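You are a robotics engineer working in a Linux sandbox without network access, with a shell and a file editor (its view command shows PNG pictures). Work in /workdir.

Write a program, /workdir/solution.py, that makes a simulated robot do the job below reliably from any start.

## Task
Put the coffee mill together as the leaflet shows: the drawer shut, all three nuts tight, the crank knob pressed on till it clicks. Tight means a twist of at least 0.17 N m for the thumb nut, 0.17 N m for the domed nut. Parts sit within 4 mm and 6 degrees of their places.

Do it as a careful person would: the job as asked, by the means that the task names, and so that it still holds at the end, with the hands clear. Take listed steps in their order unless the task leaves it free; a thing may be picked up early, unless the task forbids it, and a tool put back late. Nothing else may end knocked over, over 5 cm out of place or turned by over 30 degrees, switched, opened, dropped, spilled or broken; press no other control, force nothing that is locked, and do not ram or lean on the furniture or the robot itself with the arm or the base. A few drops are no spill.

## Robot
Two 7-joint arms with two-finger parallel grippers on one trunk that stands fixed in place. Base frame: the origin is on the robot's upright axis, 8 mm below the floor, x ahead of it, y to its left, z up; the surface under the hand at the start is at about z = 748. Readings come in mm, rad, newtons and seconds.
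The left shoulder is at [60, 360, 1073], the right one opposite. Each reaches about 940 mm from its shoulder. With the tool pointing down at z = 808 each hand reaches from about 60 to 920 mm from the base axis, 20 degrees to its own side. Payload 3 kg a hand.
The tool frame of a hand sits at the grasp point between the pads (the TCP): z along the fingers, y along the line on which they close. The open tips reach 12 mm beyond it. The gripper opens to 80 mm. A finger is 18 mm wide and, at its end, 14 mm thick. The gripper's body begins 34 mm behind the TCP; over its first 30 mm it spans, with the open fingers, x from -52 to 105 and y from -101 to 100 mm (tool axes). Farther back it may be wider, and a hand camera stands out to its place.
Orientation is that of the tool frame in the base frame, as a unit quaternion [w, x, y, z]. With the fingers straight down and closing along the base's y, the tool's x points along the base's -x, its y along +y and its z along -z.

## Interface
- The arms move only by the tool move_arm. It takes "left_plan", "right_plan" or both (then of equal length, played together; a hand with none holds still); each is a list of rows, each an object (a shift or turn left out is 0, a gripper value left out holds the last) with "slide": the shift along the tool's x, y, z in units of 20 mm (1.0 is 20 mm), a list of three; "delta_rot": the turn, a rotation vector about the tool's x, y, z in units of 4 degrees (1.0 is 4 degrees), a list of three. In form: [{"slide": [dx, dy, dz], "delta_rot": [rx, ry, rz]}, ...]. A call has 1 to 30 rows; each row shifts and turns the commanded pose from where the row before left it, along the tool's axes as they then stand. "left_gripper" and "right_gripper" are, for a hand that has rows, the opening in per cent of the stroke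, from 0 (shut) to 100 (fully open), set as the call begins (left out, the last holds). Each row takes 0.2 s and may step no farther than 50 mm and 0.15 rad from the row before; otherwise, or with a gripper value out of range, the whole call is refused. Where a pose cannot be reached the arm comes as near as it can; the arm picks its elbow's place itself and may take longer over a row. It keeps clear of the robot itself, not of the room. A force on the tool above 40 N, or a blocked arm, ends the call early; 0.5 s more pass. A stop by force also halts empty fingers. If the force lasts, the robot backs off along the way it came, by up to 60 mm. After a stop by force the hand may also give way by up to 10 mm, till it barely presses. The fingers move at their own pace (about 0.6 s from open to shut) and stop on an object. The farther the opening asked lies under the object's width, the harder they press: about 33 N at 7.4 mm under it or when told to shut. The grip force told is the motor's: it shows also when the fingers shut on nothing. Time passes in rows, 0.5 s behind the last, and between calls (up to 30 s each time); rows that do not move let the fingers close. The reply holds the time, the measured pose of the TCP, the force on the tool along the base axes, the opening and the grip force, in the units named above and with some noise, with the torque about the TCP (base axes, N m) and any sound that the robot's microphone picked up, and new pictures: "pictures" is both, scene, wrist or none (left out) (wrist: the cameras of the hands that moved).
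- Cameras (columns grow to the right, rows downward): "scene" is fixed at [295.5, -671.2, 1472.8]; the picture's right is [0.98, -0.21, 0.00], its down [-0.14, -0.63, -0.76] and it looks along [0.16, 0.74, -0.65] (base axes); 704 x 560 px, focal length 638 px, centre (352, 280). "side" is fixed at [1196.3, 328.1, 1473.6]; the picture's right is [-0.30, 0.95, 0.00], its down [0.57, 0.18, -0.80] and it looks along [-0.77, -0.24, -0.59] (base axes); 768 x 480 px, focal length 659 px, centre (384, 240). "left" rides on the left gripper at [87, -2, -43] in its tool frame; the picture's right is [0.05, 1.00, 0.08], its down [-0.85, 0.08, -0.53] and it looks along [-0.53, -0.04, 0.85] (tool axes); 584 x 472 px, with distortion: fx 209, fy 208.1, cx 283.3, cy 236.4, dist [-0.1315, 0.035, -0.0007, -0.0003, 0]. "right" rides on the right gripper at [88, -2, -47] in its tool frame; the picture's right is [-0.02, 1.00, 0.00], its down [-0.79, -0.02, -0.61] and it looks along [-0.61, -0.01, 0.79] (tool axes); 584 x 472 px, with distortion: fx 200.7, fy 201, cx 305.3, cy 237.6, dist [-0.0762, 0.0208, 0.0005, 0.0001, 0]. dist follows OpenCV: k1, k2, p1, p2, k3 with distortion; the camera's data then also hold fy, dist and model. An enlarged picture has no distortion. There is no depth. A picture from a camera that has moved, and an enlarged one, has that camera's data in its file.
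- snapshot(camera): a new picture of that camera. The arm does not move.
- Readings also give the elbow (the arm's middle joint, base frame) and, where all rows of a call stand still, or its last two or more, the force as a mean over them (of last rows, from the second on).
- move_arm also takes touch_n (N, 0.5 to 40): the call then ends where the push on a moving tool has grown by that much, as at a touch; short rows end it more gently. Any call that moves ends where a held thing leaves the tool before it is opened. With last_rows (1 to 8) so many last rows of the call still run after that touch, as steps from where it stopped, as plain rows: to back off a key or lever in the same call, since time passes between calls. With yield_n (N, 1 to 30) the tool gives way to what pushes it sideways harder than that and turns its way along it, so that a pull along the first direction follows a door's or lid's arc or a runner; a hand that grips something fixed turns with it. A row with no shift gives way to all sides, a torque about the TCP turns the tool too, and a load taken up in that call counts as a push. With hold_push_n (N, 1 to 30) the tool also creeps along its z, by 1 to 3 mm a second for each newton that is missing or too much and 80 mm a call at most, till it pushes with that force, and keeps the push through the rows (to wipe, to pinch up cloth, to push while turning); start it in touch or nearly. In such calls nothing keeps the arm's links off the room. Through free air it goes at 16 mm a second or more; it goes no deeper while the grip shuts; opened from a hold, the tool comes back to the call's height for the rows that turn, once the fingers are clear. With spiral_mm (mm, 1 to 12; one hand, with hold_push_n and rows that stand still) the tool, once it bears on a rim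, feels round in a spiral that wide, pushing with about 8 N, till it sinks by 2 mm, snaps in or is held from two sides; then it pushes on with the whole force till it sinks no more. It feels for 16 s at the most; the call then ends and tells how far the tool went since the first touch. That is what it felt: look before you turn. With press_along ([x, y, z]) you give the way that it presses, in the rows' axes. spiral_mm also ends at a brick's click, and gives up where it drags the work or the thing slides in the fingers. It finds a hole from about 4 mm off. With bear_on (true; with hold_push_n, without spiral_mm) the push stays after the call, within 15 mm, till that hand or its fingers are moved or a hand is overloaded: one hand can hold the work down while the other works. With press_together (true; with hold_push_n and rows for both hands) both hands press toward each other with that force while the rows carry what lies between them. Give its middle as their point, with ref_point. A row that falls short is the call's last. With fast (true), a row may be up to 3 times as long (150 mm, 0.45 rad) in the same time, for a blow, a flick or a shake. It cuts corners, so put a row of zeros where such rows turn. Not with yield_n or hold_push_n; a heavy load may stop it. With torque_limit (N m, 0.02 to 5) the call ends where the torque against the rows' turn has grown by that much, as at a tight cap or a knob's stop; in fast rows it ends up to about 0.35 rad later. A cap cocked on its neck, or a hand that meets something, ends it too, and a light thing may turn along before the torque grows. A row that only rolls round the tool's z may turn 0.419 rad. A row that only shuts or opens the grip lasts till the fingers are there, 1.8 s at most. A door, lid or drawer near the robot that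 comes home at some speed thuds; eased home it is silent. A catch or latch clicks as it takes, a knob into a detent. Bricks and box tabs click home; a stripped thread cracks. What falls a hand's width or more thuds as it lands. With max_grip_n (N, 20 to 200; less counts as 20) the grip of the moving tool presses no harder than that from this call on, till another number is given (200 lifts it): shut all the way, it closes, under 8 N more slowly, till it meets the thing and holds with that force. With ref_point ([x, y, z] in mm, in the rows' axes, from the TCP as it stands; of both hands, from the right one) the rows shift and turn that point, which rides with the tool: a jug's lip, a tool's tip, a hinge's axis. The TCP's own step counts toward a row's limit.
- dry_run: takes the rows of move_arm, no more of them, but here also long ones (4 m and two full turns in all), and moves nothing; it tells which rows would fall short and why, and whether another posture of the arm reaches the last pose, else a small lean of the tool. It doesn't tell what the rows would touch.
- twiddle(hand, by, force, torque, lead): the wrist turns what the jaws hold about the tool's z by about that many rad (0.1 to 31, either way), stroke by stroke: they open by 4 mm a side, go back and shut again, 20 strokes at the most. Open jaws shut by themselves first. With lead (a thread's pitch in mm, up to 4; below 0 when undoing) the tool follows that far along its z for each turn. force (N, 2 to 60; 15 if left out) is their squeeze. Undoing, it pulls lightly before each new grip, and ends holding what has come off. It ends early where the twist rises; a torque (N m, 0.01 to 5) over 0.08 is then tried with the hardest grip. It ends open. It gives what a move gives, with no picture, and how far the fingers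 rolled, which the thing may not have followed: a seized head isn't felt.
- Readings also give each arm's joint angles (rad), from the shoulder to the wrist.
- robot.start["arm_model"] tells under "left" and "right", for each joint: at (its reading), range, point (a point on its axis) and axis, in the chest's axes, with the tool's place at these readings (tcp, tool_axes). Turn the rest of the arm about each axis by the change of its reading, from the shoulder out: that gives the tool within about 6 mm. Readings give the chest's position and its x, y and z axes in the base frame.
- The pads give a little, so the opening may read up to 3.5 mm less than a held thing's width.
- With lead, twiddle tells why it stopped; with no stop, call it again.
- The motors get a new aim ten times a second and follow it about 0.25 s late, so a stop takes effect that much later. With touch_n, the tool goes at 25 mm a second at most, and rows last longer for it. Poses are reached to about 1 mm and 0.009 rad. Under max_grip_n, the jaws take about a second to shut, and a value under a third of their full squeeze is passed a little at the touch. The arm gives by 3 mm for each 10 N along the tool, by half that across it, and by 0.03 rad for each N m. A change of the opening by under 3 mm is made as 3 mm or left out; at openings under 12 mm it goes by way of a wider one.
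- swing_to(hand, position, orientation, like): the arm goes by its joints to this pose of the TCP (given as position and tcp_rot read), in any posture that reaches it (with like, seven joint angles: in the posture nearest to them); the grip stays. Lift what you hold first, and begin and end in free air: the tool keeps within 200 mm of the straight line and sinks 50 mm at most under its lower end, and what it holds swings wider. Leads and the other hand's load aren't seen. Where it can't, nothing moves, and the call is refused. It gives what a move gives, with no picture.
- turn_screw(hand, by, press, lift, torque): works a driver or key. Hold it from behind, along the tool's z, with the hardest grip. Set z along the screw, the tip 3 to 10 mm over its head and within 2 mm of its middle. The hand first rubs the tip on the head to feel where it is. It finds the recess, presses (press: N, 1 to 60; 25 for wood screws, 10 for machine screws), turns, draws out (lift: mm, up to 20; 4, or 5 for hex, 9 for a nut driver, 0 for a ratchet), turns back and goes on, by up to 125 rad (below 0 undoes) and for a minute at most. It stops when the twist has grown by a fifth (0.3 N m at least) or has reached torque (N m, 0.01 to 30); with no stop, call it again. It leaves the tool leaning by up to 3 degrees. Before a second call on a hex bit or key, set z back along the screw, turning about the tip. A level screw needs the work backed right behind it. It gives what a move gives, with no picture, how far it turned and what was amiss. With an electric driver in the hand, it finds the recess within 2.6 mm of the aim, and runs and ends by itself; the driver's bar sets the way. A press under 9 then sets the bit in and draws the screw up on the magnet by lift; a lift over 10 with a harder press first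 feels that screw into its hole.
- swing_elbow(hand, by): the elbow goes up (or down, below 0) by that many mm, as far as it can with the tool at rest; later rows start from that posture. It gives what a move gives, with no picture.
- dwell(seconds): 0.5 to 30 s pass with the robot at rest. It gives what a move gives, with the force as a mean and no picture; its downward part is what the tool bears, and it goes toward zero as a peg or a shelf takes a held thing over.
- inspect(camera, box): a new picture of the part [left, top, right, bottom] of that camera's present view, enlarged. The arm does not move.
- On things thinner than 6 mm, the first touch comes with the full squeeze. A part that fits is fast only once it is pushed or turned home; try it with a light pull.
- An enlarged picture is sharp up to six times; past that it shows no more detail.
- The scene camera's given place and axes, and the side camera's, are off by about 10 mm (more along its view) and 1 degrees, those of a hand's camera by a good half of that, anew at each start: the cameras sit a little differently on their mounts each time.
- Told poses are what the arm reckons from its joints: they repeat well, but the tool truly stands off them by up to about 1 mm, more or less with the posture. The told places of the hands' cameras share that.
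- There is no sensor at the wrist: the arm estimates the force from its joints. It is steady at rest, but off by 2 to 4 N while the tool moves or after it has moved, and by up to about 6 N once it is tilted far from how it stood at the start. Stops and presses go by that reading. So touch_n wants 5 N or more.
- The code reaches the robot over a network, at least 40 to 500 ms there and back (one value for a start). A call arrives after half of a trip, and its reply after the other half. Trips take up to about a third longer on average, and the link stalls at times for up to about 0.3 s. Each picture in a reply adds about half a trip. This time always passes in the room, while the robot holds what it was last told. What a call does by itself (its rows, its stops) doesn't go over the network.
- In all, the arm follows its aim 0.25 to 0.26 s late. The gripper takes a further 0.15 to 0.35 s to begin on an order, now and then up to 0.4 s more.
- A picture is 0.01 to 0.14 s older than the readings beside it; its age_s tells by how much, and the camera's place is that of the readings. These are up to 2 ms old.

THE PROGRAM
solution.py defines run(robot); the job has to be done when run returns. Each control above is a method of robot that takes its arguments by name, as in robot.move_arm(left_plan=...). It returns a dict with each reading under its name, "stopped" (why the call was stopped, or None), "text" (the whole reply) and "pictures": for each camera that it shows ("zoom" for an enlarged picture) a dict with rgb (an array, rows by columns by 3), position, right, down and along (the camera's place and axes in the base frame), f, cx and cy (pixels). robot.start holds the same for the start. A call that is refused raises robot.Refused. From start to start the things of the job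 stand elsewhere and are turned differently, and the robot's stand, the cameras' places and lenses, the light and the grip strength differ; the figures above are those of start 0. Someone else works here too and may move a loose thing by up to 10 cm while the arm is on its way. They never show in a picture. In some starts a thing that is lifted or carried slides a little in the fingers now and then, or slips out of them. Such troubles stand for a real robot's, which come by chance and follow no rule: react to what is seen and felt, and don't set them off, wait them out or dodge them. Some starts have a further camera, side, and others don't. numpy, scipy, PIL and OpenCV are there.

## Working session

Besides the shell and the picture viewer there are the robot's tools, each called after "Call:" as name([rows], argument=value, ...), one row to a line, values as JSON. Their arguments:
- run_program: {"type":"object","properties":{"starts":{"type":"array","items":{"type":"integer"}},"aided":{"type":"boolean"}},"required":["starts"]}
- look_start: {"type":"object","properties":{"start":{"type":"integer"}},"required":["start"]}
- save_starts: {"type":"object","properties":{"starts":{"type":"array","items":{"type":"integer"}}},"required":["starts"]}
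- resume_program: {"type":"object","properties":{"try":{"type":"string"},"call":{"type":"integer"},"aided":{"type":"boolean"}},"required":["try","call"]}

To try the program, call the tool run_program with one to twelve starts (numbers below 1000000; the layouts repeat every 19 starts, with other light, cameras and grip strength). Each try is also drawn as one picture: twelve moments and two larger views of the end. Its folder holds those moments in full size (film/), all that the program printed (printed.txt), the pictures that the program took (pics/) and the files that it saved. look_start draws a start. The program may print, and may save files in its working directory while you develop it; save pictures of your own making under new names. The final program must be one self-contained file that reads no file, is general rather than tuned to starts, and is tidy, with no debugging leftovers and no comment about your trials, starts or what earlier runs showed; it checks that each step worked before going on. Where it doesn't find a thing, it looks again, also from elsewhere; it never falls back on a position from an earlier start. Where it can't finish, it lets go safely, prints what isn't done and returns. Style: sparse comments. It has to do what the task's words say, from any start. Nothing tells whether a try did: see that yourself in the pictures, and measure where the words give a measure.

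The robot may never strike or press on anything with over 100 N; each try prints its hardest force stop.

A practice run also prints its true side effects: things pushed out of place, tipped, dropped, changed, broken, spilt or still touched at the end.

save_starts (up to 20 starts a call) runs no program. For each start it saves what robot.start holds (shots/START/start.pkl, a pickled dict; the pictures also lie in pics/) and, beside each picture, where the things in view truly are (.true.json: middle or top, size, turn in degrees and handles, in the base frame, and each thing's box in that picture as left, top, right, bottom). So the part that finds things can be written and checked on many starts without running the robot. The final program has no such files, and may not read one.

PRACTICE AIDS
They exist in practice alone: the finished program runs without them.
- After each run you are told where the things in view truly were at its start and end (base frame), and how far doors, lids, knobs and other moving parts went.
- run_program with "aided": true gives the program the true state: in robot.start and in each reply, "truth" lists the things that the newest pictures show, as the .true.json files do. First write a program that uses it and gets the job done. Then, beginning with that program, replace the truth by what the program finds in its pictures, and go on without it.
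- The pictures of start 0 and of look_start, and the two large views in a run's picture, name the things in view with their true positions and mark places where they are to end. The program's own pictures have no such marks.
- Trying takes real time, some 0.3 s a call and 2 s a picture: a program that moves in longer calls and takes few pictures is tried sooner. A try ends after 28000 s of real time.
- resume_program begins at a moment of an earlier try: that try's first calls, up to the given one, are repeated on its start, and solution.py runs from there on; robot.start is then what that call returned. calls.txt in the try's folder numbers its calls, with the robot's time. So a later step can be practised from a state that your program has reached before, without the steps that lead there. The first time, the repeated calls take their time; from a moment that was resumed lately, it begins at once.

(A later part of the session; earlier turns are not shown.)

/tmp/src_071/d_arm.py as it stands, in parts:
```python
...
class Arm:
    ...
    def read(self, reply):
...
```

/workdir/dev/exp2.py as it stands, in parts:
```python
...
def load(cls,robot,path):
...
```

```bash
cd /workdir && grep "^##" runs/051_start106/log.txt | head -62 | cut -c1-130; python3 - <<'EOF'
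import glob,re,pickle
for f in sorted(glob.glob('/workdir/runs/0[5-7]*/log.txt')):
    t=open(f).read(); m=re.findall(r'over domed nut \[(.*?)\]',t)
    if len(m)>1:
        s=pickle.load(open(sorted(glob.glob(f[:-7]+'state_*.pkl'))[0],'rb'))['scale']
        k=re.findall(r'over knob \[(.*?)\] yaw \S+ tilt (\S+)',t)
        h=re.findall(r'host \[.*?\] yaw \S+ tilt \S+ \[.*?\] \[\(\S+ (\S+?)\)',t)
        print(f[14:-8].replace('_start',':'),f"{float(m[-1].split()[2])-182.8*s:.2f}",k and f"{float(k[-1][0].split()[2])-180.1*s:.1f} {k[-1][1]}",end=' | ')
EOF
```

```text
## fast 80 5.65 -0.002 [-124.0, -86.0, -87.0, 943.0]
## fast 160 5.42 0.0 [156.0, -86.0, -87.0, 943.0]
## fast 240 5.2 -0.017 [76.0, -86.0, -87.0, 943.0]
## fast 320 4.98 -0.019 [-3.0, -87.0, -87.0, 942.0]
## fast 400 4.76 0.028 [-83.0, -87.0, -87.0, 942.0]
## fast 480 4.54 0.018 [-163.0, -87.0, -87.0, 942.0]
## fast 560 4.31 0.036 
## fast 640 4.09 0.029 
## fast 720 3.87 0.063 
## fast 800 3.65 0.062 
## fast 880 3.42 0.076 
## fast 960 3.2 0.074 
## fast 1040 2.98 0.149 
## fast 1120 2.76 0.086 
## fast 1200 2.54 0.081 
## fast 1280 2.31 0.092 
## fast 1360 2.09 0.079 
## fast 1440 1.87 0.084 
## fast 1520 1.65 0.162 
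## fast 1600 1.42 0.206 [159.0, -86.0, -88.0, 939.0]
## fast 1680 1.2 0.205 [78.0, -86.0, -88.0, 939.0]
## fast 1760 0.98 0.196 [1.0, -85.0, -89.0, 939.0]
## fast 1840 0.76 0.184 [-79.0, -85.0, -90.0, 938.0]
## fast 1920 0.54 0.005 [-158.0, -86.0, -91.0, 938.0]
## open 0.181 [-158.0, -85.0, -90.0, 938.0]
##  1930 post 0.06 0.065 wrist 0.13 nut-crank 278.0 [-168.0, -86.0, -91.0, 938.0] 21.4 25.9
##  1940 post 0.04 0.05 wrist 0.12 nut-crank 268.0 [-178.0, -86.0, -91.0, 938.0] 21.4 25.8
##  1950 post -0.004 0.011 wrist 0.14 nut-crank 259.0 [173.0, -86.0, -91.0, 938.0] 21.4 26.2
##  1960 post 0.031 0.065 wrist 0.07 nut-crank 248.0 [162.0, -86.0, -91.0, 938.0] 21.4 26.1
##  1970 post -0.056 0.016 wrist 0.13 nut-crank 239.0 [153.0, -86.0, -92.0, 938.0] 21.4 26.6
##  1980 post -0.057 -0.031 wrist -0.02 nut-crank 229.0 [143.0, -86.0, -92.0, 938.0] 21.4 25.7
##  1990 post -0.054 -0.031 wrist 0.16 nut-crank 219.0 [133.0, -86.0, -92.0, 938.0] 21.4 25.8
##  2000 post 0.003 0.025 wrist 0.07 nut-crank 217.0 [131.0, -86.0, -92.0, 938.0] 21.4 26.0
## open 0.155 [132.0, -85.0, -91.0, 938.0]
##  2010 post -0.031 0.005 wrist 0.15 nut-crank 217.0 [131.0, -86.0, -92.0, 938.0] 21.4 25.9
##  2020 post 0.121 0.113 wrist -0.02 nut-crank 217.0 [132.0, -85.0, -91.0, 938.0] 20.8 26.4
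##  2030 post -0.141 -0.123 wrist 0.29 nut-crank 214.0 [127.0, -87.0, -93.0, 938.0] 20.8 25.9
##  2040 post -0.18 -0.138 wrist 0.24 nut-crank 203.0 [117.0, -86.0, -92.0, 938.0] 20.8 26.1
##  2050 post -0.209 -0.187 wrist 0.18 nut-crank 195.0 [108.0, -87.0, -92.0, 938.0] 20.8 26.1
##  2060 post -0.105 -0.114 wrist 0.11 nut-crank 185.0 [98.0, -87.0, -92.0, 938.0] 20.8 26.7
##  2070 post -0.174 -0.131 wrist 0.22 nut-crank 175.0 [88.0, -87.0, -93.0, 938.0] 20.8 26.7
##  2080 post -0.142 -0.106 wrist 0.03 nut-crank 170.0 [83.0, -87.0, -93.0, 938.0] 21.1 26.2
## open 0.095 [84.0, -85.0, -91.0, 938.0]
##  2090 post -0.106 -0.073 wrist 0.17 nut-crank 161.0 [75.0, -86.0, -92.0, 938.0] 20.8 25.9
##  2100 post -0.151 -0.103 wrist 0.1 nut-crank 151.0 [65.0, -86.0, -92.0, 938.0] 20.8 25.9
##  2110 post -0.124 -0.116 wrist 0.28 nut-crank 151.0 [65.0, -86.0, -92.0, 938.0] 21.4 26.1
##  2120 post 0.017 0.05 wrist 0.09 nut-crank 152.0 [66.0, -86.0, -92.0, 938.0] 21.4 25.8
##  2130 post 0.141 0.141 wrist -0.02 nut-crank 151.0 [67.0, -84.0, -90.0, 938.0] 20.8 25.7
##  2140 post -0.291 -0.291 wrist 0.34 nut-crank 151.0 [64.0, -87.0, -93.0, 938.0] 20.8 25.8
##  2150 post -0.268 -0.249 wrist 0.15 nut-crank 152.0 [65.0, -87.0, -93.0, 938.0] 21.4 25.5
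##  2160 post -0.127 -0.109 wrist 0.07 nut-crank 151.0 [65.0, -86.0, -92.0, 938.0] 21.4 26.3
## open 0.046 [66.0, -85.0, -91.0, 938.0]
##  2170 post 0.058 0.058 wrist 0.03 nut-crank 151.0 [66.0, -85.0, -91.0, 938.0] 21.1 25.9
##  2180 post -0.078 -0.092 wrist 0.18 nut-crank 152.0 [65.0, -87.0, -92.0, 938.0] 20.8 25.6
##  2190 post -0.123 -0.119 wrist 0.02 nut-crank 151.0 [64.0, -87.0, -93.0, 938.0] 21.4 26.3
##  2200 post -0.019 -0.027 wrist 0.09 nut-crank 152.0 [66.0, -86.0, -91.0, 938.0] 21.4 25.9
##  2210 post 0.049 0.049 wrist -0.15 nut-crank 151.0 [66.0, -85.0, -91.0, 938.0] 20.8 26.2
##  2220 post -0.211 -0.204 wrist 0.32 nut-crank 151.0 [64.0, -87.0, -93.0, 938.0] 20.8 26.2
##  2230 post -0.141 -0.134 wrist 0.23 nut-crank 151.0 [64.0, -87.0, -92.0, 938.0] 21.4 26.2
##  2240 post -0.015 0.01 wrist 0.12 nut-crank 151.0 [66.0, -85.0, -91.0, 938.0] 21.1 25.8
## open 0.04 [66.0, -85.0, -91.0, 938.0]
##  2250 post 0.163 0.161 wrist -0.07 nut-crank 151.0 [66.0, -85.0, -91.0, 938.0] 21.1 26.0
052:107 0.34 0.3 0.2 | 052:109 -0.51 0.5 0.2 | 052:110 0.36 -0.3 0.2 | 052:111 0.39 0.2 0.1 | 052:112 0.10 -0.9 0.4 | 052:113 0.77 0.3 0.2 | 052:117 0.23 -0.0 0.3 | 061:138 0.50 0.3 0.5 | 061:139 0.36 0.3 0.5 | 061:140 -0.69 0.2 0.4 | 061:141 0.12 -0.6 0.6 | 061:142 0.11 -0.0 0.1 | 061:144 0.06 -0.1 0.1 | 061:145 0.04 -0.1 0.4 | 061:146 0.07 -0.6 0.4 | 061:147 -0.34 0.5 0.2 | 061:149 0.17 -0.3 0.2 | 066:150 -0.93 -1.1 0.1 | 066:151 0.17 0.2 0.3 | 066:152 0.04 0.6 0.0 | 066:153 0.04 0.0 0.1 | 066:154 0.62 -0.5 0.2 | 066:155 -0.35 -0.6 0.1 | 066:156 0.24 -0.2 0.4 | 066:157 0.60 -0.2 0.4 | 066:158 -0.13 -0.7 0.0 | 066:159 -0.02 -0.1 0.5 | 066:160 -1.04 -0.5 0.1 | 066:161 0.45 -0.3 0.2 | 068:167 -0.12 0.1 0.1 | 068:168 0.03 -0.8 0.3 | 068:169 0.82 0.3 0.3 | 068:172 0.03 0.6 0.1 | 074:150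 0.77 -1.2 0.3 | 074:151 0.38 -4.6 3.7 | 074:152 0.37 -0.9 0.5 | 074:153 -0.17 -0.0 0.0 | 074:154 -0.50 0.2 0.4 | 074:156 0.53 -0.5 0.3 | 074:179 -0.43 -0.2 0.5 | 
```

```bash
cd /workdir && ls -la src dev | head -80 && wc -l src/*.py
```

```text
dev:
total 352
drwxr-xr-x  2 agent agent 4096 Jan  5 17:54 .
drwxr-xr-x 10 agent agent 4096 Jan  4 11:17 ..
-rw-r--r--  1 agent agent 1278 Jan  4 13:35 cal_0.pkl
-rw-r--r--  1 agent agent 1278 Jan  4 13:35 cal_1.pkl
-rw-r--r--  1 agent agent 1278 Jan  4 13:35 cal_10.pkl
-rw-r--r--  1 agent agent 1278 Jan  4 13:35 cal_11.pkl
-rw-r--r--  1 agent agent 1278 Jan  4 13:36 cal_12.pkl
-rw-r--r--  1 agent agent 1278 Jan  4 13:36 cal_13.pkl
-rw-r--r--  1 agent agent 1278 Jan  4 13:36 cal_14.pkl
-rw-r--r--  1 agent agent 1278 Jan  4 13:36 cal_15.pkl
-rw-r--r--  1 agent agent 1278 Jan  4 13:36 cal_16.pkl
-rw-r--r--  1 agent agent 1278 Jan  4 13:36 cal_17.pkl
-rw-r--r--  1 agent agent 1278 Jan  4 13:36 cal_18.pkl
-rw-r--r--  1 agent agent 1278 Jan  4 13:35 cal_2.pkl
-rw-r--r--  1 agent agent 1278 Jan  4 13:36 cal_25.pkl
-rw-r--r--  1 agent agent 1278 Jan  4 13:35 cal_3.pkl
-rw-r--r--  1 agent agent 1278 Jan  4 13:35 cal_4.pkl
-rw-r--r--  1 agent agent 1278 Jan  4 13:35 cal_5.pkl
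-rw-r--r--  1 agent agent 1278 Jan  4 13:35 cal_6.pkl
-rw-r--r--  1 agent agent 1278 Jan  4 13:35 cal_7.pkl
-rw-r--r--  1 agent agent 1278 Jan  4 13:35 cal_8.pkl
-rw-r--r--  1 agent agent 1278 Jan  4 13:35 cal_9.pkl
-rw-r--r--  1 agent agent 1114 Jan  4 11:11 case0.pkl
-rw-r--r--  1 agent agent   84 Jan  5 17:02 cfg_inline.py
-rw-r--r--  1 agent agent 2891 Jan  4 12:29 common.py
-rw-r--r--  1 agent agent   66 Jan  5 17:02 config.py
-rwxr-xr-x  1 agent agent  244 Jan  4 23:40 ctx.sh
-rw-r--r--  1 agent agent  436 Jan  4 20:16 ed.py
-rw-r--r--  1 agent agent 3476 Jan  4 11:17 exp1.py
-rw-r--r--  1 agent agent 3845 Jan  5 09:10 exp2.py
-rw-r--r--  1 agent agent 9481 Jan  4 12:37 f_hands_old.py
-rw-r--r--  1 agent agent  531 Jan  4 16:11 fits.py
-rwxr-xr-x  1 agent agent  248 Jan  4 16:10 l2.sh
-rw-r--r--  1 agent agent  976 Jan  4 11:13 lay.py
-rw-r--r--  1 agent agent  936 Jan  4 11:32 layouts.py
-rwxr-xr-x  1 agent agent  338 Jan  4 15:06 lg.sh
-rwxr-xr-x  1 agent agent  261 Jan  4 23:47 mk.sh
-rw-r--r--  1 agent agent  645 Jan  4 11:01 mont.py
-rw-r--r--  1 agent agent 5864 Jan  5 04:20 off.py
-rwxr-xr-x  1 agent agent  199 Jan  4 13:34 par.sh
-rw-r--r--  1 agent agent  625 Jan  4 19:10 pecks.py
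-rw-r--r--  1 agent agent  759 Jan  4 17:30 pp.py
-rw-r--r--  1 agent agent  785 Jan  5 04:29 replay.py
-rw-r--r--  1 agent agent  816 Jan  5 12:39 seq.py
-rw-r--r--  1 agent agent 3716 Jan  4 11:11 shape.py
-rw-r--r--  1 agent agent 4480 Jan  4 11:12 shape2.py
-rw-r--r--  1 agent agent  949 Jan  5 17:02 steps.py
-rw-r--r--  1 agent agent 2454 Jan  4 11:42 steps_a.py
-rw-r--r--  1 agent agent  241 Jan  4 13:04 steps_b.py
-rw-r--r--  1 agent agent 1711 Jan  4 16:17 steps_drop.py
-rw-r--r--  1 agent agent  956 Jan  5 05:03 steps_nuts.py
-rw-r--r--  1 agent agent  587 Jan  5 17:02 steps_rock.py
-rw-r--r--  1 agent agent 1234 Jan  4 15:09 t.py
-rw-r--r--  1 agent agent  853 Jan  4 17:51 t2.py
-rw-r--r--  1 agent agent  533 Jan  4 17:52 t3.py
-rw-r--r--  1 agent agent  867 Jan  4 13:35 t_cal.py
-rw-r--r--  1 agent agent 1117 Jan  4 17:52 t_find.py
-rw-r--r--  1 agent agent 2653 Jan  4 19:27 t_plan.py
-rw-r--r--  1 agent agent  856 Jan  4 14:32 t_q.py
-rw-r--r--  1 agent agent  379 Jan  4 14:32 t_q2.py
-rw-r--r--  1 agent agent  940 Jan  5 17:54 t_tight.py
-rwxr-xr-x  1 agent agent  438 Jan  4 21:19 tr.sh
-rw-r--r--  1 agent agent 1751 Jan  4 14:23 trace.py
-rw-r--r--  1 agent agent 1042 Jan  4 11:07 tri.py
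-rw-r--r--  1 agent agent 3966 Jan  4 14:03 world_0.pkl
-rw-r--r--  1 agent agent 3966 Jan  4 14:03 world_1.pkl
-rw-r--r--  1 agent agent 3966 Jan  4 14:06 world_10.pkl
-rw-r--r--  1 agent agent 3966 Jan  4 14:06 world_11.pkl
-rw-r--r--  1 agent agent 3966 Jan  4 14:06 world_12.pkl
-rw-r--r--  1 agent agent 3966 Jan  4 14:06 world_13.pkl
-rw-r--r--  1 agent agent 3966 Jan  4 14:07 world_14.pkl
-rw-r--r--  1 agent agent 3966 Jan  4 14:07 world_15.pkl
-rw-r--r--  1 agent agent 3966 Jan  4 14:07 world_16.pkl
-rw-r--r--  1 agent agent 3966 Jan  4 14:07 world_17.pkl
-rw-r--r--  1 agent agent 3966 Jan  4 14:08 world_18.pkl
-rw-r--r--  1 agent agent 3966 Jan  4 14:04 world_2.pkl
-rw-r--r--  1 agent agent 3966 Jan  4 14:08 world_25.pkl
-rw-r--r--  1 agent agent 3966 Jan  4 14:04 world_3.pkl
   164 src/a_geom.py
   297 src/b_vision.py
   178 src/c_parts.py
   303 src/d_arm.py
   239 src/e_bench.py
   390 src/e_survey.py
   323 src/f_hands.py
   203 src/g_site.py
   471 src/h_fit.py
   107 src/i_job.py
  2675 total
```

```bash
cd /workdir && cat src/h_fit.py
```

```text
# ---------------------------------------------------------------- fitting the parts

PITCH, TIGHT, NUT_GRIP, BACKLASH = 1.0, 0.24, 26, 5.0


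def likeliest(aims, landings):
    """Where to try next for a hole that has been missed so far; it is less sure along the camera's view."""
    grid = np.mgrid[-3:3.01:0.15, -2.1:2.11:0.15].transpose(1, 2, 0)
    chance = (1 + ((grid / [1.3, 0.9]) ** 2).sum(-1)) ** -2.5
    for points, weight in ((aims, 0.25), (landings, 0.75)):
        for point in points:
            chance *= 1 - weight * np.exp(-(norm(grid - point, axis=-1) / 0.42) ** 4)
    return grid.reshape(-1, 2)[cv2.GaussianBlur(chance, (0, 0), 2).argmax()]


def ramp(a, b, step):
    """Angles from a to b that begin gently."""
    done = np.cumsum(np.minimum(step / 3 * np.arange(1, 99), step))
    return [*(a + np.sign(b - a) * done[done < abs(b - a)]), b]


class Fitter(Planner):
    def look_past_load(self, arm, points):
        view = arm.look(points)
        view.blockers += [(arm.load.mesh, arm.T @ arm.hold)] if arm.load else []
        return view

    def look_at_mill(self, arm):
        points = np.vstack([t.cloud()[::20] for t in self.mill()])
        return self.look_past_load(arm, points[points[:, 2] > self.table + (90 if self.part('ring').seated else 0)])

    def spin(self, degrees):
        """Turns the model of the spindle and of all that turns with it."""
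        axis = self.part('spindle').T
        for thing in self.mill():
            if thing.kind in ('spindle', 'setting ring', 'crank', 'domed nut', 'knob'):
                thing.T = axis @ turn(EZ, degrees) @ inv(axis) @ thing.T

    def sight_host(self, host, views):
        lean = 0.3 if self.part('bridge').seated else 1.0
        prior, reach, step = ([0.5, 0.5, 0.2, 0, 0, 3], 3, 4) if host.kind == 'crank' else ([0, 0, 0.2, lean, lean, 6], 2, 15)
        fits = [self.refit(host, views, prior, reach, host.T @ turn(EZ, step * k)) for k in (0, -1, 1, -2, 2, 3)]
        host.T = clearly_better(best_fit(fits), fits[0])[0]
        print('  host', ps(inv(self.case.T) @ host.T), apply(inv(self.case.T) @ host.T, [0, 0, 140]), [(round(yaw_of(T)), round(float(q), 2)) for T, q in fits], true('spindle'))  #DEV

    def way_in(self, fitting, way):
        """The part's pose when it has that far still to go, on whatever it is threaded onto."""
        T = self.case.T @ short_of(fitting._replace(seat=self.sized(fitting.seat)), way)
        host = fitting.host and self.part(fitting.host).T
        if fitting.kind == 'lid':
            T = T @ shift(y=np.interp(way, [0, 5.5, 12], [0, -1, 3]))  # past the bridge, then inside the hopper's rim
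        elif fitting.host == 'crank':
            T[:2, 3] = apply(host, np.array([CRANK_PIN_X, 0, 20]) * self.scale)[:2]
        elif fitting.host:
            T[:2, 3] = apply(host, [0, 0, T[2, 3] - host[2, 3]])[:2]
        return T @ turn(EZ, wrap(yaw_of(host) - yaw_of(T), 90)) if fitting.kind in ('setting ring', 'crank') else T

    def halts(self, fitting):
        """Where the part may come to rest on its way in; a drawer that is half out droops, a spindle off its bearing leans."""
        ledge = self.on_case(shift(0, -CASE_LEDGE, CASE_FLOOR))
        poses = [ledge @ turn(EX, 4 * (fitting.kind == 'drawer' and way > 50)) @ inv(ledge) @ self.way_in(fitting, way)
                 for way in np.arange(0, fitting.depth, 4)]
        if fitting.kind == 'spindle':
            poses += [self.on_case(turn(EZ, yaw) @ LEANING_SPINDLE) for yaw in range(0, 360, 9)]
        return poses

    def line_up(self, arm, fitting, path):
        """Brings the load before its place, and looks how the two stand."""
        depth = fitting.depth * self.scale
        aside = 26 * (fitting.kind in ('bridge', 'crank'))
        before = (lambda: shift(z=4) @ path(depth + 17)) if fitting.kind == 'drawer' else (lambda: path(depth + 10))
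        height = max(50, self.table + 190 - before()[2, 3])
        self.travel(arm, arm.drawn_in(shift(z=height) @ before() @ inv(arm.hold) @ shift(y=aside)))
        self.check_hold(arm)
        views = [self.look_at_mill(arm)]
        self.sight_mill(views, 4)
        size = 50 if fitting.kind in ('drawer', 'ring', 'spindle', 'hopper', 'lid') else 18
        near = apply(path(0.0), block(-size, size, -size, size, -5, min(depth, 50) + 5).V)
        views.append(self.look_past_load(arm, near))
        arm.move(before() @ inv(arm.hold) @ shift(y=aside), 12)
        views.append(self.look_past_load(arm, near))
        self.sight_mill(views)
        if fitting.host:
            self.sight_host(self.part(fitting.host), views[1:])
        self.check_hold(arm)

    def lower(self, arm, fitting, path, pecks=16, lift=3.0):
        """Lowers the load along its path, feeling round where it meets an edge; tells how far it has still to go."""
        across = np.array([unit(np.cross(EZ, arm.T[:3, 1])), unit(arm.T[:3, 1] * [1, 1, 0])])
        depth, spread, offset, twist = fitting.depth * self.scale, fitting.spread, np.zeros(2), 0.0

        def tool(way):
            return pose(spread * offset @ across) @ path(way) @ turn(EZ, twist) @ inv(arm.hold)

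        def left():
            return (arm.T @ arm.hold - path(0.0))[2, 3]

        def aside():
            return across @ (arm.T @ arm.hold - path(left()))[:3, 3] / spread

        above, start = (tool(min(depth + way, left())) for way in (8, 2.5))
        arm.go(between(arm.aim, above, 4) + between(above, start, 2))
        arm.home_in(start, point=arm.hold[:3, 3], tries=2)
        for _ in range(5):
            arm.follow([tool(way) for way in np.arange(left() - 1, fitting.release - 4, -1.5)], touch_n=7)
            edge, aims, landings, drift = left(), [offset], [aside()], np.zeros(2)
            print('  down to', round(edge, 2), aside(), arm.force, now())  #DEV
            if edge < fitting.release + fitting.slack:
                break
            for peck in range(pecks if edge > depth - 4 else pecks // 2):
                aims.append(likeliest(aims, landings))
                offset, twist = aims[-1] - drift, fitting.play * (0, 1, -1, 2, -2)[peck % 5]
                lifted = shift(z=tool(edge + lift)[2, 3] - arm.aim[2, 3]) @ arm.aim
                down = [tool(edge + way) for way in (lift, 1.5, 0, -1.5, -3)]
                arm.go([lifted, *between(lifted, down[0], 8), *down], rest=0)
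                landings.append(aside())
                drift += (aside() - aims[-1]) / (peck + 3)
                print('    peck', round(edge - left(), 2), offset, aside(), twist, arm.force)  #DEV
                if left() < edge - 1.6:
                    break
            else:
                break
        return left()

    def straddle(self, arm, fitting, path):
        """Rocks the bridge over the shoulder of the loose spindle, then lowers it onto the studs; tells the way left."""
        spindle, cloud = self.part('spindle'), self.cloud(arm.load, *self.mill())
        above, past, on_studs = np.array([27, 19.7, 17]) * self.scale

        def tool(way, nudge=0.0, roll=0.0):
            return path(way) @ shift(nudge) @ turn(EX, roll) @ inv(arm.hold)

        def left():
            return (arm.T @ arm.hold - path(0.0))[2, 3]

        def widest(*rolls):
            return next((roll for roll in rolls if self.reaches(arm, tool(past, 0, roll))
                         and self.room(arm, tool(past, 0, roll), arm.width, cloud) > 3), 0)

        def sinks(nudge):
            arm.touch(tool(on_studs, nudge), 6)
            print('  sinks', nudge, round(left() / self.scale, 1), arm.force)  #DEV
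            return left() < past

        def sinks_rocked(nudge):
            edge = left()
            for roll in [widest(10, 7, 4), widest(-10, -7, -4)] * 2 + [0]:
                if roll == 0 or left() > edge - 1.7:
                    arm.follow(between(arm.aim, tool(edge - 2, nudge, roll), 2, 0.035), touch_n=16)
                    print('   rock', roll, round(edge - left(), 1), round(norm(arm.force)), arm.stopped)  #DEV
            return sinks(nudge)

        if self.lower(arm, fitting._replace(release=above, play=0.0), path) < above + 3:
            spindle.T = self.on_case(LEAFLET[2].seat) @ turn(EZ, yaw_of(spindle.T) - yaw_of(self.case.T))
            for nudge in (0, 0.5, -0.5) * 3:
                arm.move(tool(above, nudge), 2)
                if sinks(nudge) or sinks_rocked(nudge):
                    arm.move(shift(z=1.3) @ arm.T, 2)
                    return self.lower(arm, fitting, path, 24, 1.5)
        return left()

    def tip_in(self, arm, fitting, path):
        """Dips one side of the ring into its hole, brings it up to the wall and lowers the other; tells the way left."""
        depth, cloud = fitting.depth * self.scale, self.cloud(arm.load)

        def tool(side, deep, aside, tilt):
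            T = path(depth - deep)
            return pose(T[:3, 3] + aside * side) @ turn(np.cross(EZ, side), tilt) @ pose(R=T) @ inv(arm.hold)

        back = unit(np.cross(arm.T[:3, 1], EZ))
        side = max(back, -back, key=lambda side: min(self.room(arm, tool(side, 2, 1, 7), arm.width, cloud), 3))
        course = [tool(side, *at) for at in ((-5, -1.5, 7), (-0.6, -1.5, 7), (0.3, 1.8, 7), (4, 1.8, 4), (7, 0.5, 0),
                                             (depth + 3, 0.3, 0))]
        arm.go(between(arm.aim, course[0], 3, 0.03))
        arm.home_in(course[0], point=arm.hold[:3, 3], tries=2)
        for _ in range(3):
            rest = [T for A, B in zip(course, course[1:]) for T in between(A, B, 1.2, 0.02)]
            arm.follow([T for T in rest if (T @ arm.hold)[2, 3] < (arm.T @ arm.hold)[2, 3] + 0.3], touch_n=10)
            left = (arm.T @ arm.hold - path(0.0))[2, 3]
            print('  down to', round(left, 2), side @ back, inv(arm.T)[:3, :3] @ (arm.T @ arm.hold - path(left))[:3, 3], arm.force, now())  #DEV
            if left < fitting.slack:
                break
        return left

    def slide_in(self, arm, fitting, path):
        """Enters the drawer by one corner, squares it and slides it in; tells how far it has still to go."""
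        depth, side = fitting.depth * self.scale, np.sign(arm.grip.G[0, 3])
        corner = shift(side * DRAWER_HALF * self.scale, depth)

        def tool(deep, aside, z, askew=0.0):
            lean = turn(EZ, 7 * side * askew) @ turn(EY, 1.5 * side * askew) @ turn(EX, -1 - askew)
            return path(depth - deep) @ corner @ shift(side * aside, 0, z) @ lean @ inv(corner) @ inv(arm.hold)

        def deep():
            return depth + (inv(path(0.0)) @ arm.T @ arm.hold)[1, 3]

        for aside, z in ((1.2, -1.0), (3.0, -2.0), (0.0, 0.0)):
            course = [tool(-3.5, aside - 4, 4, 1), tool(-3.5, aside - 4, z, 1), tool(5, aside - 4, z, 1),
                      tool(6, aside, z, 1), tool(8, aside, z), tool(14, aside / 2, z / 2)]
            arm.go(between(arm.aim, course[0], 3, 0.03))
            arm.home_in(course[0], point=(arm.hold @ corner)[:3, 3], tries=2)
            arm.follow([T for A, B in zip(course, course[1:]) for T in between(A, B, 1.5, 0.015)], touch_n=10)
            self.sight_mill([self.look_at_mill(arm)], 1.5, [shift(y=y) for y in (0, 4, 8, 12)], 5)
            print('  drawer in', round(deep(), 1), arm.force)  #DEV
            if deep() > 7:
                arm.touch(tool(depth - fitting.release * self.scale, 0, 0), 10, 3)
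                return depth - deep()
            arm.move(tool(-7, 0, 0), 3)
            arm.move(tool(-12, 0, 4), 3)
            self.check_hold(arm)
        return depth

    def look_over(self, arm, thing, *starts, moves=(np.eye(4),)):
        """Looks at a part from where the hand is and from higher up; tells whether it is near one of the poses."""
        views = [arm.look(thing.corners(20))]
        arm.move(arm.drawn_in(shift(z=55) @ arm.aim), 14)
        views += [arm.look(thing.corners(20)), self.look_at_mill(arm)]
        starts = [inv(self.case.T) @ T for T in (thing.T, *starts)]
        for view in views:
            view.blockers.append(thing.solid)
        self.sight_mill(views, 3, moves)
        if thing.kind == 'knob':
            self.sight_host(self.part('crank'), views)
        for view in views:
            view.blockers.pop()
        prior = [1.5, 1.5, 0.3, 0.2, 0.2, 1] if thing.kind == 'drawer' else [1.5, 1.5, 3, 2, 2, 4]
        fits = [self.refit(thing, views[:2], prior, 3, self.case.T @ T) for T in starts]
        thing.T, quality = best_fit(fits)
        print('  over', thing.kind, ps(inv(self.case.T) @ thing.T), [round(float(q), 2) for _, q in fits], true(thing.kind, self, thing))  #DEV
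        return quality + thing.leeway > MILL_FIT

    def off_seat(self, thing, fitting):
        """How far the part is short of its seat, how far beside its way there, and how much it leans."""
        off = inv(self.way_in(fitting, 0.0)) @ thing.T
        way = (short_of(fitting, 1.0) - fitting.seat)[:3, 3]
        return off[:3, 3] @ way, norm(np.cross(off[:3, 3], way)), angle(off[:3, 2], EZ)

    def in_place(self, thing, fitting):
        short, beside, lean = self.off_seat(thing, fitting)
        loose_fit = fitting.slack > 3
        return (-3 < short < fitting.slack + 0.5 and beside < (8 if fitting.kind == 'drawer' else 3)
                and lean < (12 if loose_fit else 5.5) and all(arm.load is not thing for arm in self.arms))

    def put_on(self, thing, fitting):
        hold = self.fetch(thing, fitting)
        arm, way_round = hold.arm, pose(R=inv(self.on_case(fitting.seat)) @ hold.T)

        def path(way):
            return self.way_in(fitting, way) @ way_round

        self.line_up(arm, fitting, path)
        thing.guesses = [inv(self.case.T) @ T @ way_round for T in self.halts(fitting)]
        ways_in = {'drawer': self.slide_in, 'ring': self.tip_in, 'spindle': partial(self.lower, pecks=32),
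                   'bridge': self.straddle, 'lid': partial(self.lower, pecks=6)}
        left, depth = ways_in.get(fitting.kind, self.lower)(arm, fitting, path), fitting.depth * self.scale
        if left > {'spindle': 4.5, 'bridge': 15.0, 'lid': 4.0}.get(fitting.kind, depth - 2.2):
            arm.go([path(way) @ inv(arm.hold) for way in np.arange(left + 3, max(left, depth) + 16, 3)])
            if fitting.kind == 'drawer':
                self.roomy = False
                raise Trouble('the drawer only pushed the case along', thing)
            raise Trouble(f'the {thing.kind} did not go in')
        self.let_go(arm, hold.opening)
        if not self.look_over(arm, thing, *self.case.T @ thing.guesses):
            raise Trouble(f'the {thing.kind} is not where it was let go', thing)
        print(' mounted', thing.kind, np.array(self.off_seat(thing, fitting)), now())  #DEV

    def mount(self, fitting):
        thing = self.next_part(fitting)
        if not self.in_place(thing, fitting):
            if fitting.kind == 'drawer' and not self.roomy:
                self.make_room()
            self.put_on(thing, fitting)
        if not self.in_place(thing, fitting):
            raise Trouble(f'the {thing.kind} is not in its place')
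        if fitting.slack < 3 and fitting.kind not in ('spindle', 'crank'):
            self.level(thing)
        thing.seated = True
        return thing

    def level(self, thing):
        seat = self.on_case(next(f.seat for f in LEAFLET if f.kind == thing.kind))
        thing.T = shift(*thing.T[:2, 3], seat[2, 3]) @ turn(EZ, yaw_of(thing.T))

    def slide_home(self, arm, drawer, fitting):
        """Lifts the drawer level by its knob, so that it passes under the bar in the case, and slides it home."""
        knob, hold, site = self.sized(pose(DRAWER_KNOB)), inv(arm.T) @ drawer.T, self.case.T

        def tool(way):
            lift = np.interp(way, [0, 40], [1, 3])
            return self.way_in(fitting, way) @ knob @ shift(z=lift) @ turn(EX, -lift / 2) @ inv(knob) @ inv(hold)

        way = self.off_seat(drawer, fitting)[0]
        arm.go(between(arm.aim, tool(way + 2), 1.5, 0.02))
        if way > 46:
            stopped = arm.touch(tool(42), 10, 2)
            self.sight_mill([self.look_at_mill(arm)], 1.5, [shift(y=y) for y in (0, 4, 8, 12)], 5)
            if stopped or self.case.T is not site:
                return
        arm.touch(tool(-3.5), 12, 2)
        print('  pushed', ps(inv(tool(0)) @ arm.T), arm.force)  #DEV

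    def shut(self, drawer, fitting):
        arms = self.pushers(self.case.T, self.cloud(drawer, self.case), 1)
        if not arms:
            self.make_room()
            raise Trouble('there was no room to push the drawer')
        arm, width, drawer.seated = arms[0], WAISTS['drawer'][0][3] * self.scale, False
        self.travel(arm, shift(z=38) @ self.on_case(short_of(fitting, 66) @ AT_DRAWER_KNOB), width + 12)
        views = [self.look_at_mill(arm), arm.look(apply(self.case.T, block(-50, 50, -170, -50, 0, 60).V))]
        self.sight_mill(views[:1], 4)
        drawer.T, quality = best_fit(self.refit(drawer, views[1:], [1, 2, 2, 2, 0.3, 1.5], 3, T, T) for T in self.halts(fitting))
        print('  drawer at', ps(inv(self.case.T) @ drawer.T), round(quality, 2), true('drawer', self, drawer))  #DEV
        T = drawer.T @ self.sized(AT_DRAWER_KNOB)
        course = between(arm.aim, shift(z=22) @ T, 5) + between(shift(z=22) @ T, T, 3)
        if quality + self.case.leeway < MILL_FIT or not arm.follow(course, touch_n=10):
            raise Trouble('the hand did not get to the knob of the drawer', self.case)
        arm.home_in(T, tries=2)
        arm.fingers(0)
        print('  knob width', arm.width)  #DEV
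        if abs(arm.width - width) < 3:
            self.slide_home(arm, drawer, fitting)
        arm.fingers(width + 9)
        arm.move(pose(35 * EZ - 15 * self.case.T[:3, 1]) @ arm.T, 6)
        if not self.look_over(arm, drawer, *self.halts(fitting)) or self.off_seat(drawer, fitting)[0] > 2.2:
            raise Trouble('the drawer is not shut')
        drawer.seated = self.closed = True

    def come_over(self, arm, thing, yaw, opening):
        """Brings the hand over a part of the mill and finds just where it is."""
        top = apply(thing.T, [0, 0, thing.mesh.V[:, 2].max() + TIP])
        self.travel(arm, tool_pose(top + 75 * EZ, yaw), 45)
        views = [self.look_at_mill(arm), arm.look(thing.corners(16))]
        self.sight_mill(views[:1], 4)
        top = apply(thing.T, [0, 0, thing.mesh.V[:, 2].max() + TIP])
        arm.move(tool_pose(top + 16 * EZ, yaw), 14)
        views.append(arm.look(thing.corners(16)))
        self.sight_mill(views)
        fits = [self.refit(thing, views[1:], [1, 1, 2, 1, 1, 0], 2, shift(z=z) @ thing.T) for z in (0, -3, -6, 3)]
        thing.T, quality = clearly_better(best_fit(fits), fits[0])
        print('  come over', ps(inv(self.case.T) @ thing.T), round(quality, 2))  #DEV
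        if quality + self.case.leeway < MILL_FIT:
            raise Trouble(f'the {thing.kind} is not where it was', self.case)
        arm.fingers(opening)

    def handiest(self, thing, lift):
        """The arm that stands most easily over a part."""
        p = thing.middle + lift * EZ
        return min(self.arms, key=lambda arm: arm.strain(tool_pose(p, arm.easy_yaw(p))) + arm.miss(pose(p))[0] / 500)

    def screw(self, arm, nut, fitting, first, last):
        """Runs the nut down in strokes between two yaws; tells whether it then stands the twist that makes it tight."""
        seat, height = self.way_in(fitting, 0.0)[:3, 3], max(self.off_seat(nut, fitting)[0], 0)
        grip = self.grips[nut.kind][0]

        def tool(yaw):
            return tool_pose(seat + (max(height - 0.6, 0) + grip.G[2, 3]) * EZ, yaw)

        def stroke(end, step, **limit):
            arm.follow([arm.aim, *map(tool, ramp(first, end, step))], rest=0, grip=0, max_grip_n=NUT_GRIP, **limit)
            held, stopped, yaw = arm.width, arm.stopped, first + wrap(lean_and_yaw(arm.aim)[1] - first + 160) - 160
            print('   stroke', round(first - yaw), round(height, 1), arm.width, arm.force, arm.torque[2], bool(stopped))  #DEV
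            if abs(held - grip.width) > 3.5 or stopped and 'torque' not in stopped:
                raise Trouble(f'the fingers lost the {nut.kind}')
            arm.go([arm.aim, *map(tool, ramp(yaw, first, 23.5))], rest=0, grip=grip.width + 7)
            return bool(stopped)

        if arm.touch(tool(first), 10, 3) and arm.miss(tool(first))[0] > 2:
            raise Trouble(f'the fingers met something by the {nut.kind}')
        arm.home_in(tool(first), tries=2)
        while height > -0.4:
            stroke(last, 23.5)
            height -= PITCH * (first - last) / 360
        for _ in range(int(900 / (first - last))):
            if all(stroke(first - 60, 6, torque_limit=TIGHT) for _ in range(2)):
                for _ in range(2):
                    stroke(first - 80, 10)  # the pads slip before the thread is harmed
                return True
            stroke(last, 23.5)
        return False

    def tighten(self, nut, fitting):
        opening = self.grips[nut.kind][0].width + 7
        if nut.kind == 'thumb nut':
            arm, sweep, stud = self.handiest(nut, 100), 130, self.sized(fitting.seat)
            yaw = arm.easy_yaw(nut.middle)
            moves = [stud @ turn(EZ, -a) @ inv(stud) for a in range(0, 45, 4)]  # a tight nut may take the mill along
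        else:
            teams = list(self.teams(self.case.T, yaw_of(self.part('crank').T)))
            if not teams:
                raise Trouble('found no way to hold the crank')
            _, arm, yaw = min(teams, key=lambda team: team[0] + 2 * sum(abs(wrap(team[2] - b)) < 12 for b in self.posts))
            sweep, moves = 40, [np.eye(4)]
            self.posts.append(yaw)
        self.come_over(arm, nut, yaw, opening)
        other = self.other(arm)
        if fitting.host:
            self.fly(other, shift(z=30) @ self.post(self.case.T, yaw, 80), 0)
            other.move(self.post(self.case.T, yaw, 30), 12)
            other.move(self.post(self.case.T, yaw), 6)
            print('  post', other.miss(self.post(self.case.T, yaw)), other.force)  #DEV
        above = arm.aim
        try:
            arm.move(tool_pose(above[:3, 3], yaw + sweep))
            tight = self.screw(arm, nut, fitting, yaw + sweep, yaw - sweep)
        finally:
            arm.fingers(opening)
            lifted = pose(above[:3, 3], arm.aim)
            arm.go(between(arm.aim, lifted, 8) + arm.arc(lifted, above, 8))
            if fitting.host:
                other.move(self.post(self.case.T, yaw - 5, 30), 6)
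                other.move(shift(z=30) @ self.post(self.case.T, yaw, 80), 12)
                self.fly(other, self.berth(other, nut.middle))
                self.spin(yaw + 13 - yaw_of(self.part('crank').T))
                self.level(self.part('crank'))
        before, nut.T = nut.T, self.way_in(fitting, 0.0)
        seen = self.look_over(arm, nut, before, shift(z=3) @ nut.T, moves=moves)
        if not seen or self.off_seat(nut, fitting)[0] > 1.5 or not tight:
            raise Trouble(f'the {nut.kind} is not tight')

    def sight_crank(self, arm):
        crank, axis = self.part('crank'), self.part('spindle').T
        view = arm.look(apply(self.case.T, circle(100 * self.scale, 185 * self.scale)))
        prior = [0.4, 0.4, 0.3, 0, 0, 5]
        T, quality = self.refit(crank, [view], prior, 8)
        if quality < SURE_FIT:
            starts = (axis @ turn(EZ, yaw) @ inv(axis) @ crank.T for yaw in range(0, 360, 6))
            T, quality = best_fit(fit(crank.mesh, T, [view], prior, 5, [self.part('domed nut').solid]) for T in starts)
        self.spin(yaw_of(T) - yaw_of(crank.T))
        print('  crank', ps(inv(self.case.T) @ T), round(quality, 2), true('crank'), true('spindle'), true('setting ring'), true('case'))  #DEV

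    def point_crank(self):
        """Turns the crank, by the tight domed nut, the way that the leaflet shows."""
        nut, grip = self.part('domed nut'), self.grips['domed nut'][0]
        arm = self.handiest(nut, 110)
        for within in (1.0, 1.0, 1.2, 1.5, 1.8, 3.0):
            p, yaw = apply(nut.T, grip.G[:3, 3]), arm.easy_yaw(nut.middle)
            self.travel(arm, tool_pose(p + 105 * EZ, yaw), 45)
            self.sight_crank(arm)
            self.sight_mill([self.look_at_mill(arm)], 3)
            error = wrap(yaw_of(self.case.T) + BACKLASH / 5 - yaw_of(self.part('crank').T))
            if abs(error) < within:
                return
            self.come_over(arm, nut, yaw - error / 2, grip.width + 7)
            p = apply(nut.T, grip.G[:3, 3])
            arm.touch(tool_pose(p, yaw - error / 2), 10, 3)
            arm.go([arm.aim] + [tool_pose(p, yaw + error * k) for k in -np.cos(np.linspace(0, np.pi, int(abs(error) / 5) + 4)) / 2],
                   rest=3, grip=0, max_grip_n=NUT_GRIP)
            arm.fingers(grip.width + 7)
            self.spin(error)
            arm.move(shift(z=35) @ arm.aim, 8)
        raise Trouble('the crank does not point the way of the leaflet')

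    def press(self, knob, fitting):
        arm = self.handiest(knob, 100)
        yaw = arm.easy_yaw(knob.middle)
        self.come_over(arm, knob, yaw, 0)
        seat = self.way_in(fitting, 0.0)
        home = tool_pose(apply(seat, [0, 0, knob.mesh.V[:, 2].max() + TIP]), yaw)
        arm.home_in(shift(z=self.off_seat(knob, fitting)[0] + 4) @ home, tries=2)
        for force in (14, 22, 31):
            arm.touch(shift(z=-20) @ home, force)
            clicked = 'snap' in arm.text or 'click' in arm.text
            print('  pressed', force, (arm.T - home)[:3, 3], arm.force)  #DEV
            if clicked:
                break
        arm.move(shift(z=30) @ home, 6)
        before, knob.T = knob.T, seat
        if not self.look_over(arm, knob, before) or self.off_seat(knob, fitting)[0] > (2.5 if clicked else 1.0):
            raise Trouble('the knob has not clicked on')
```

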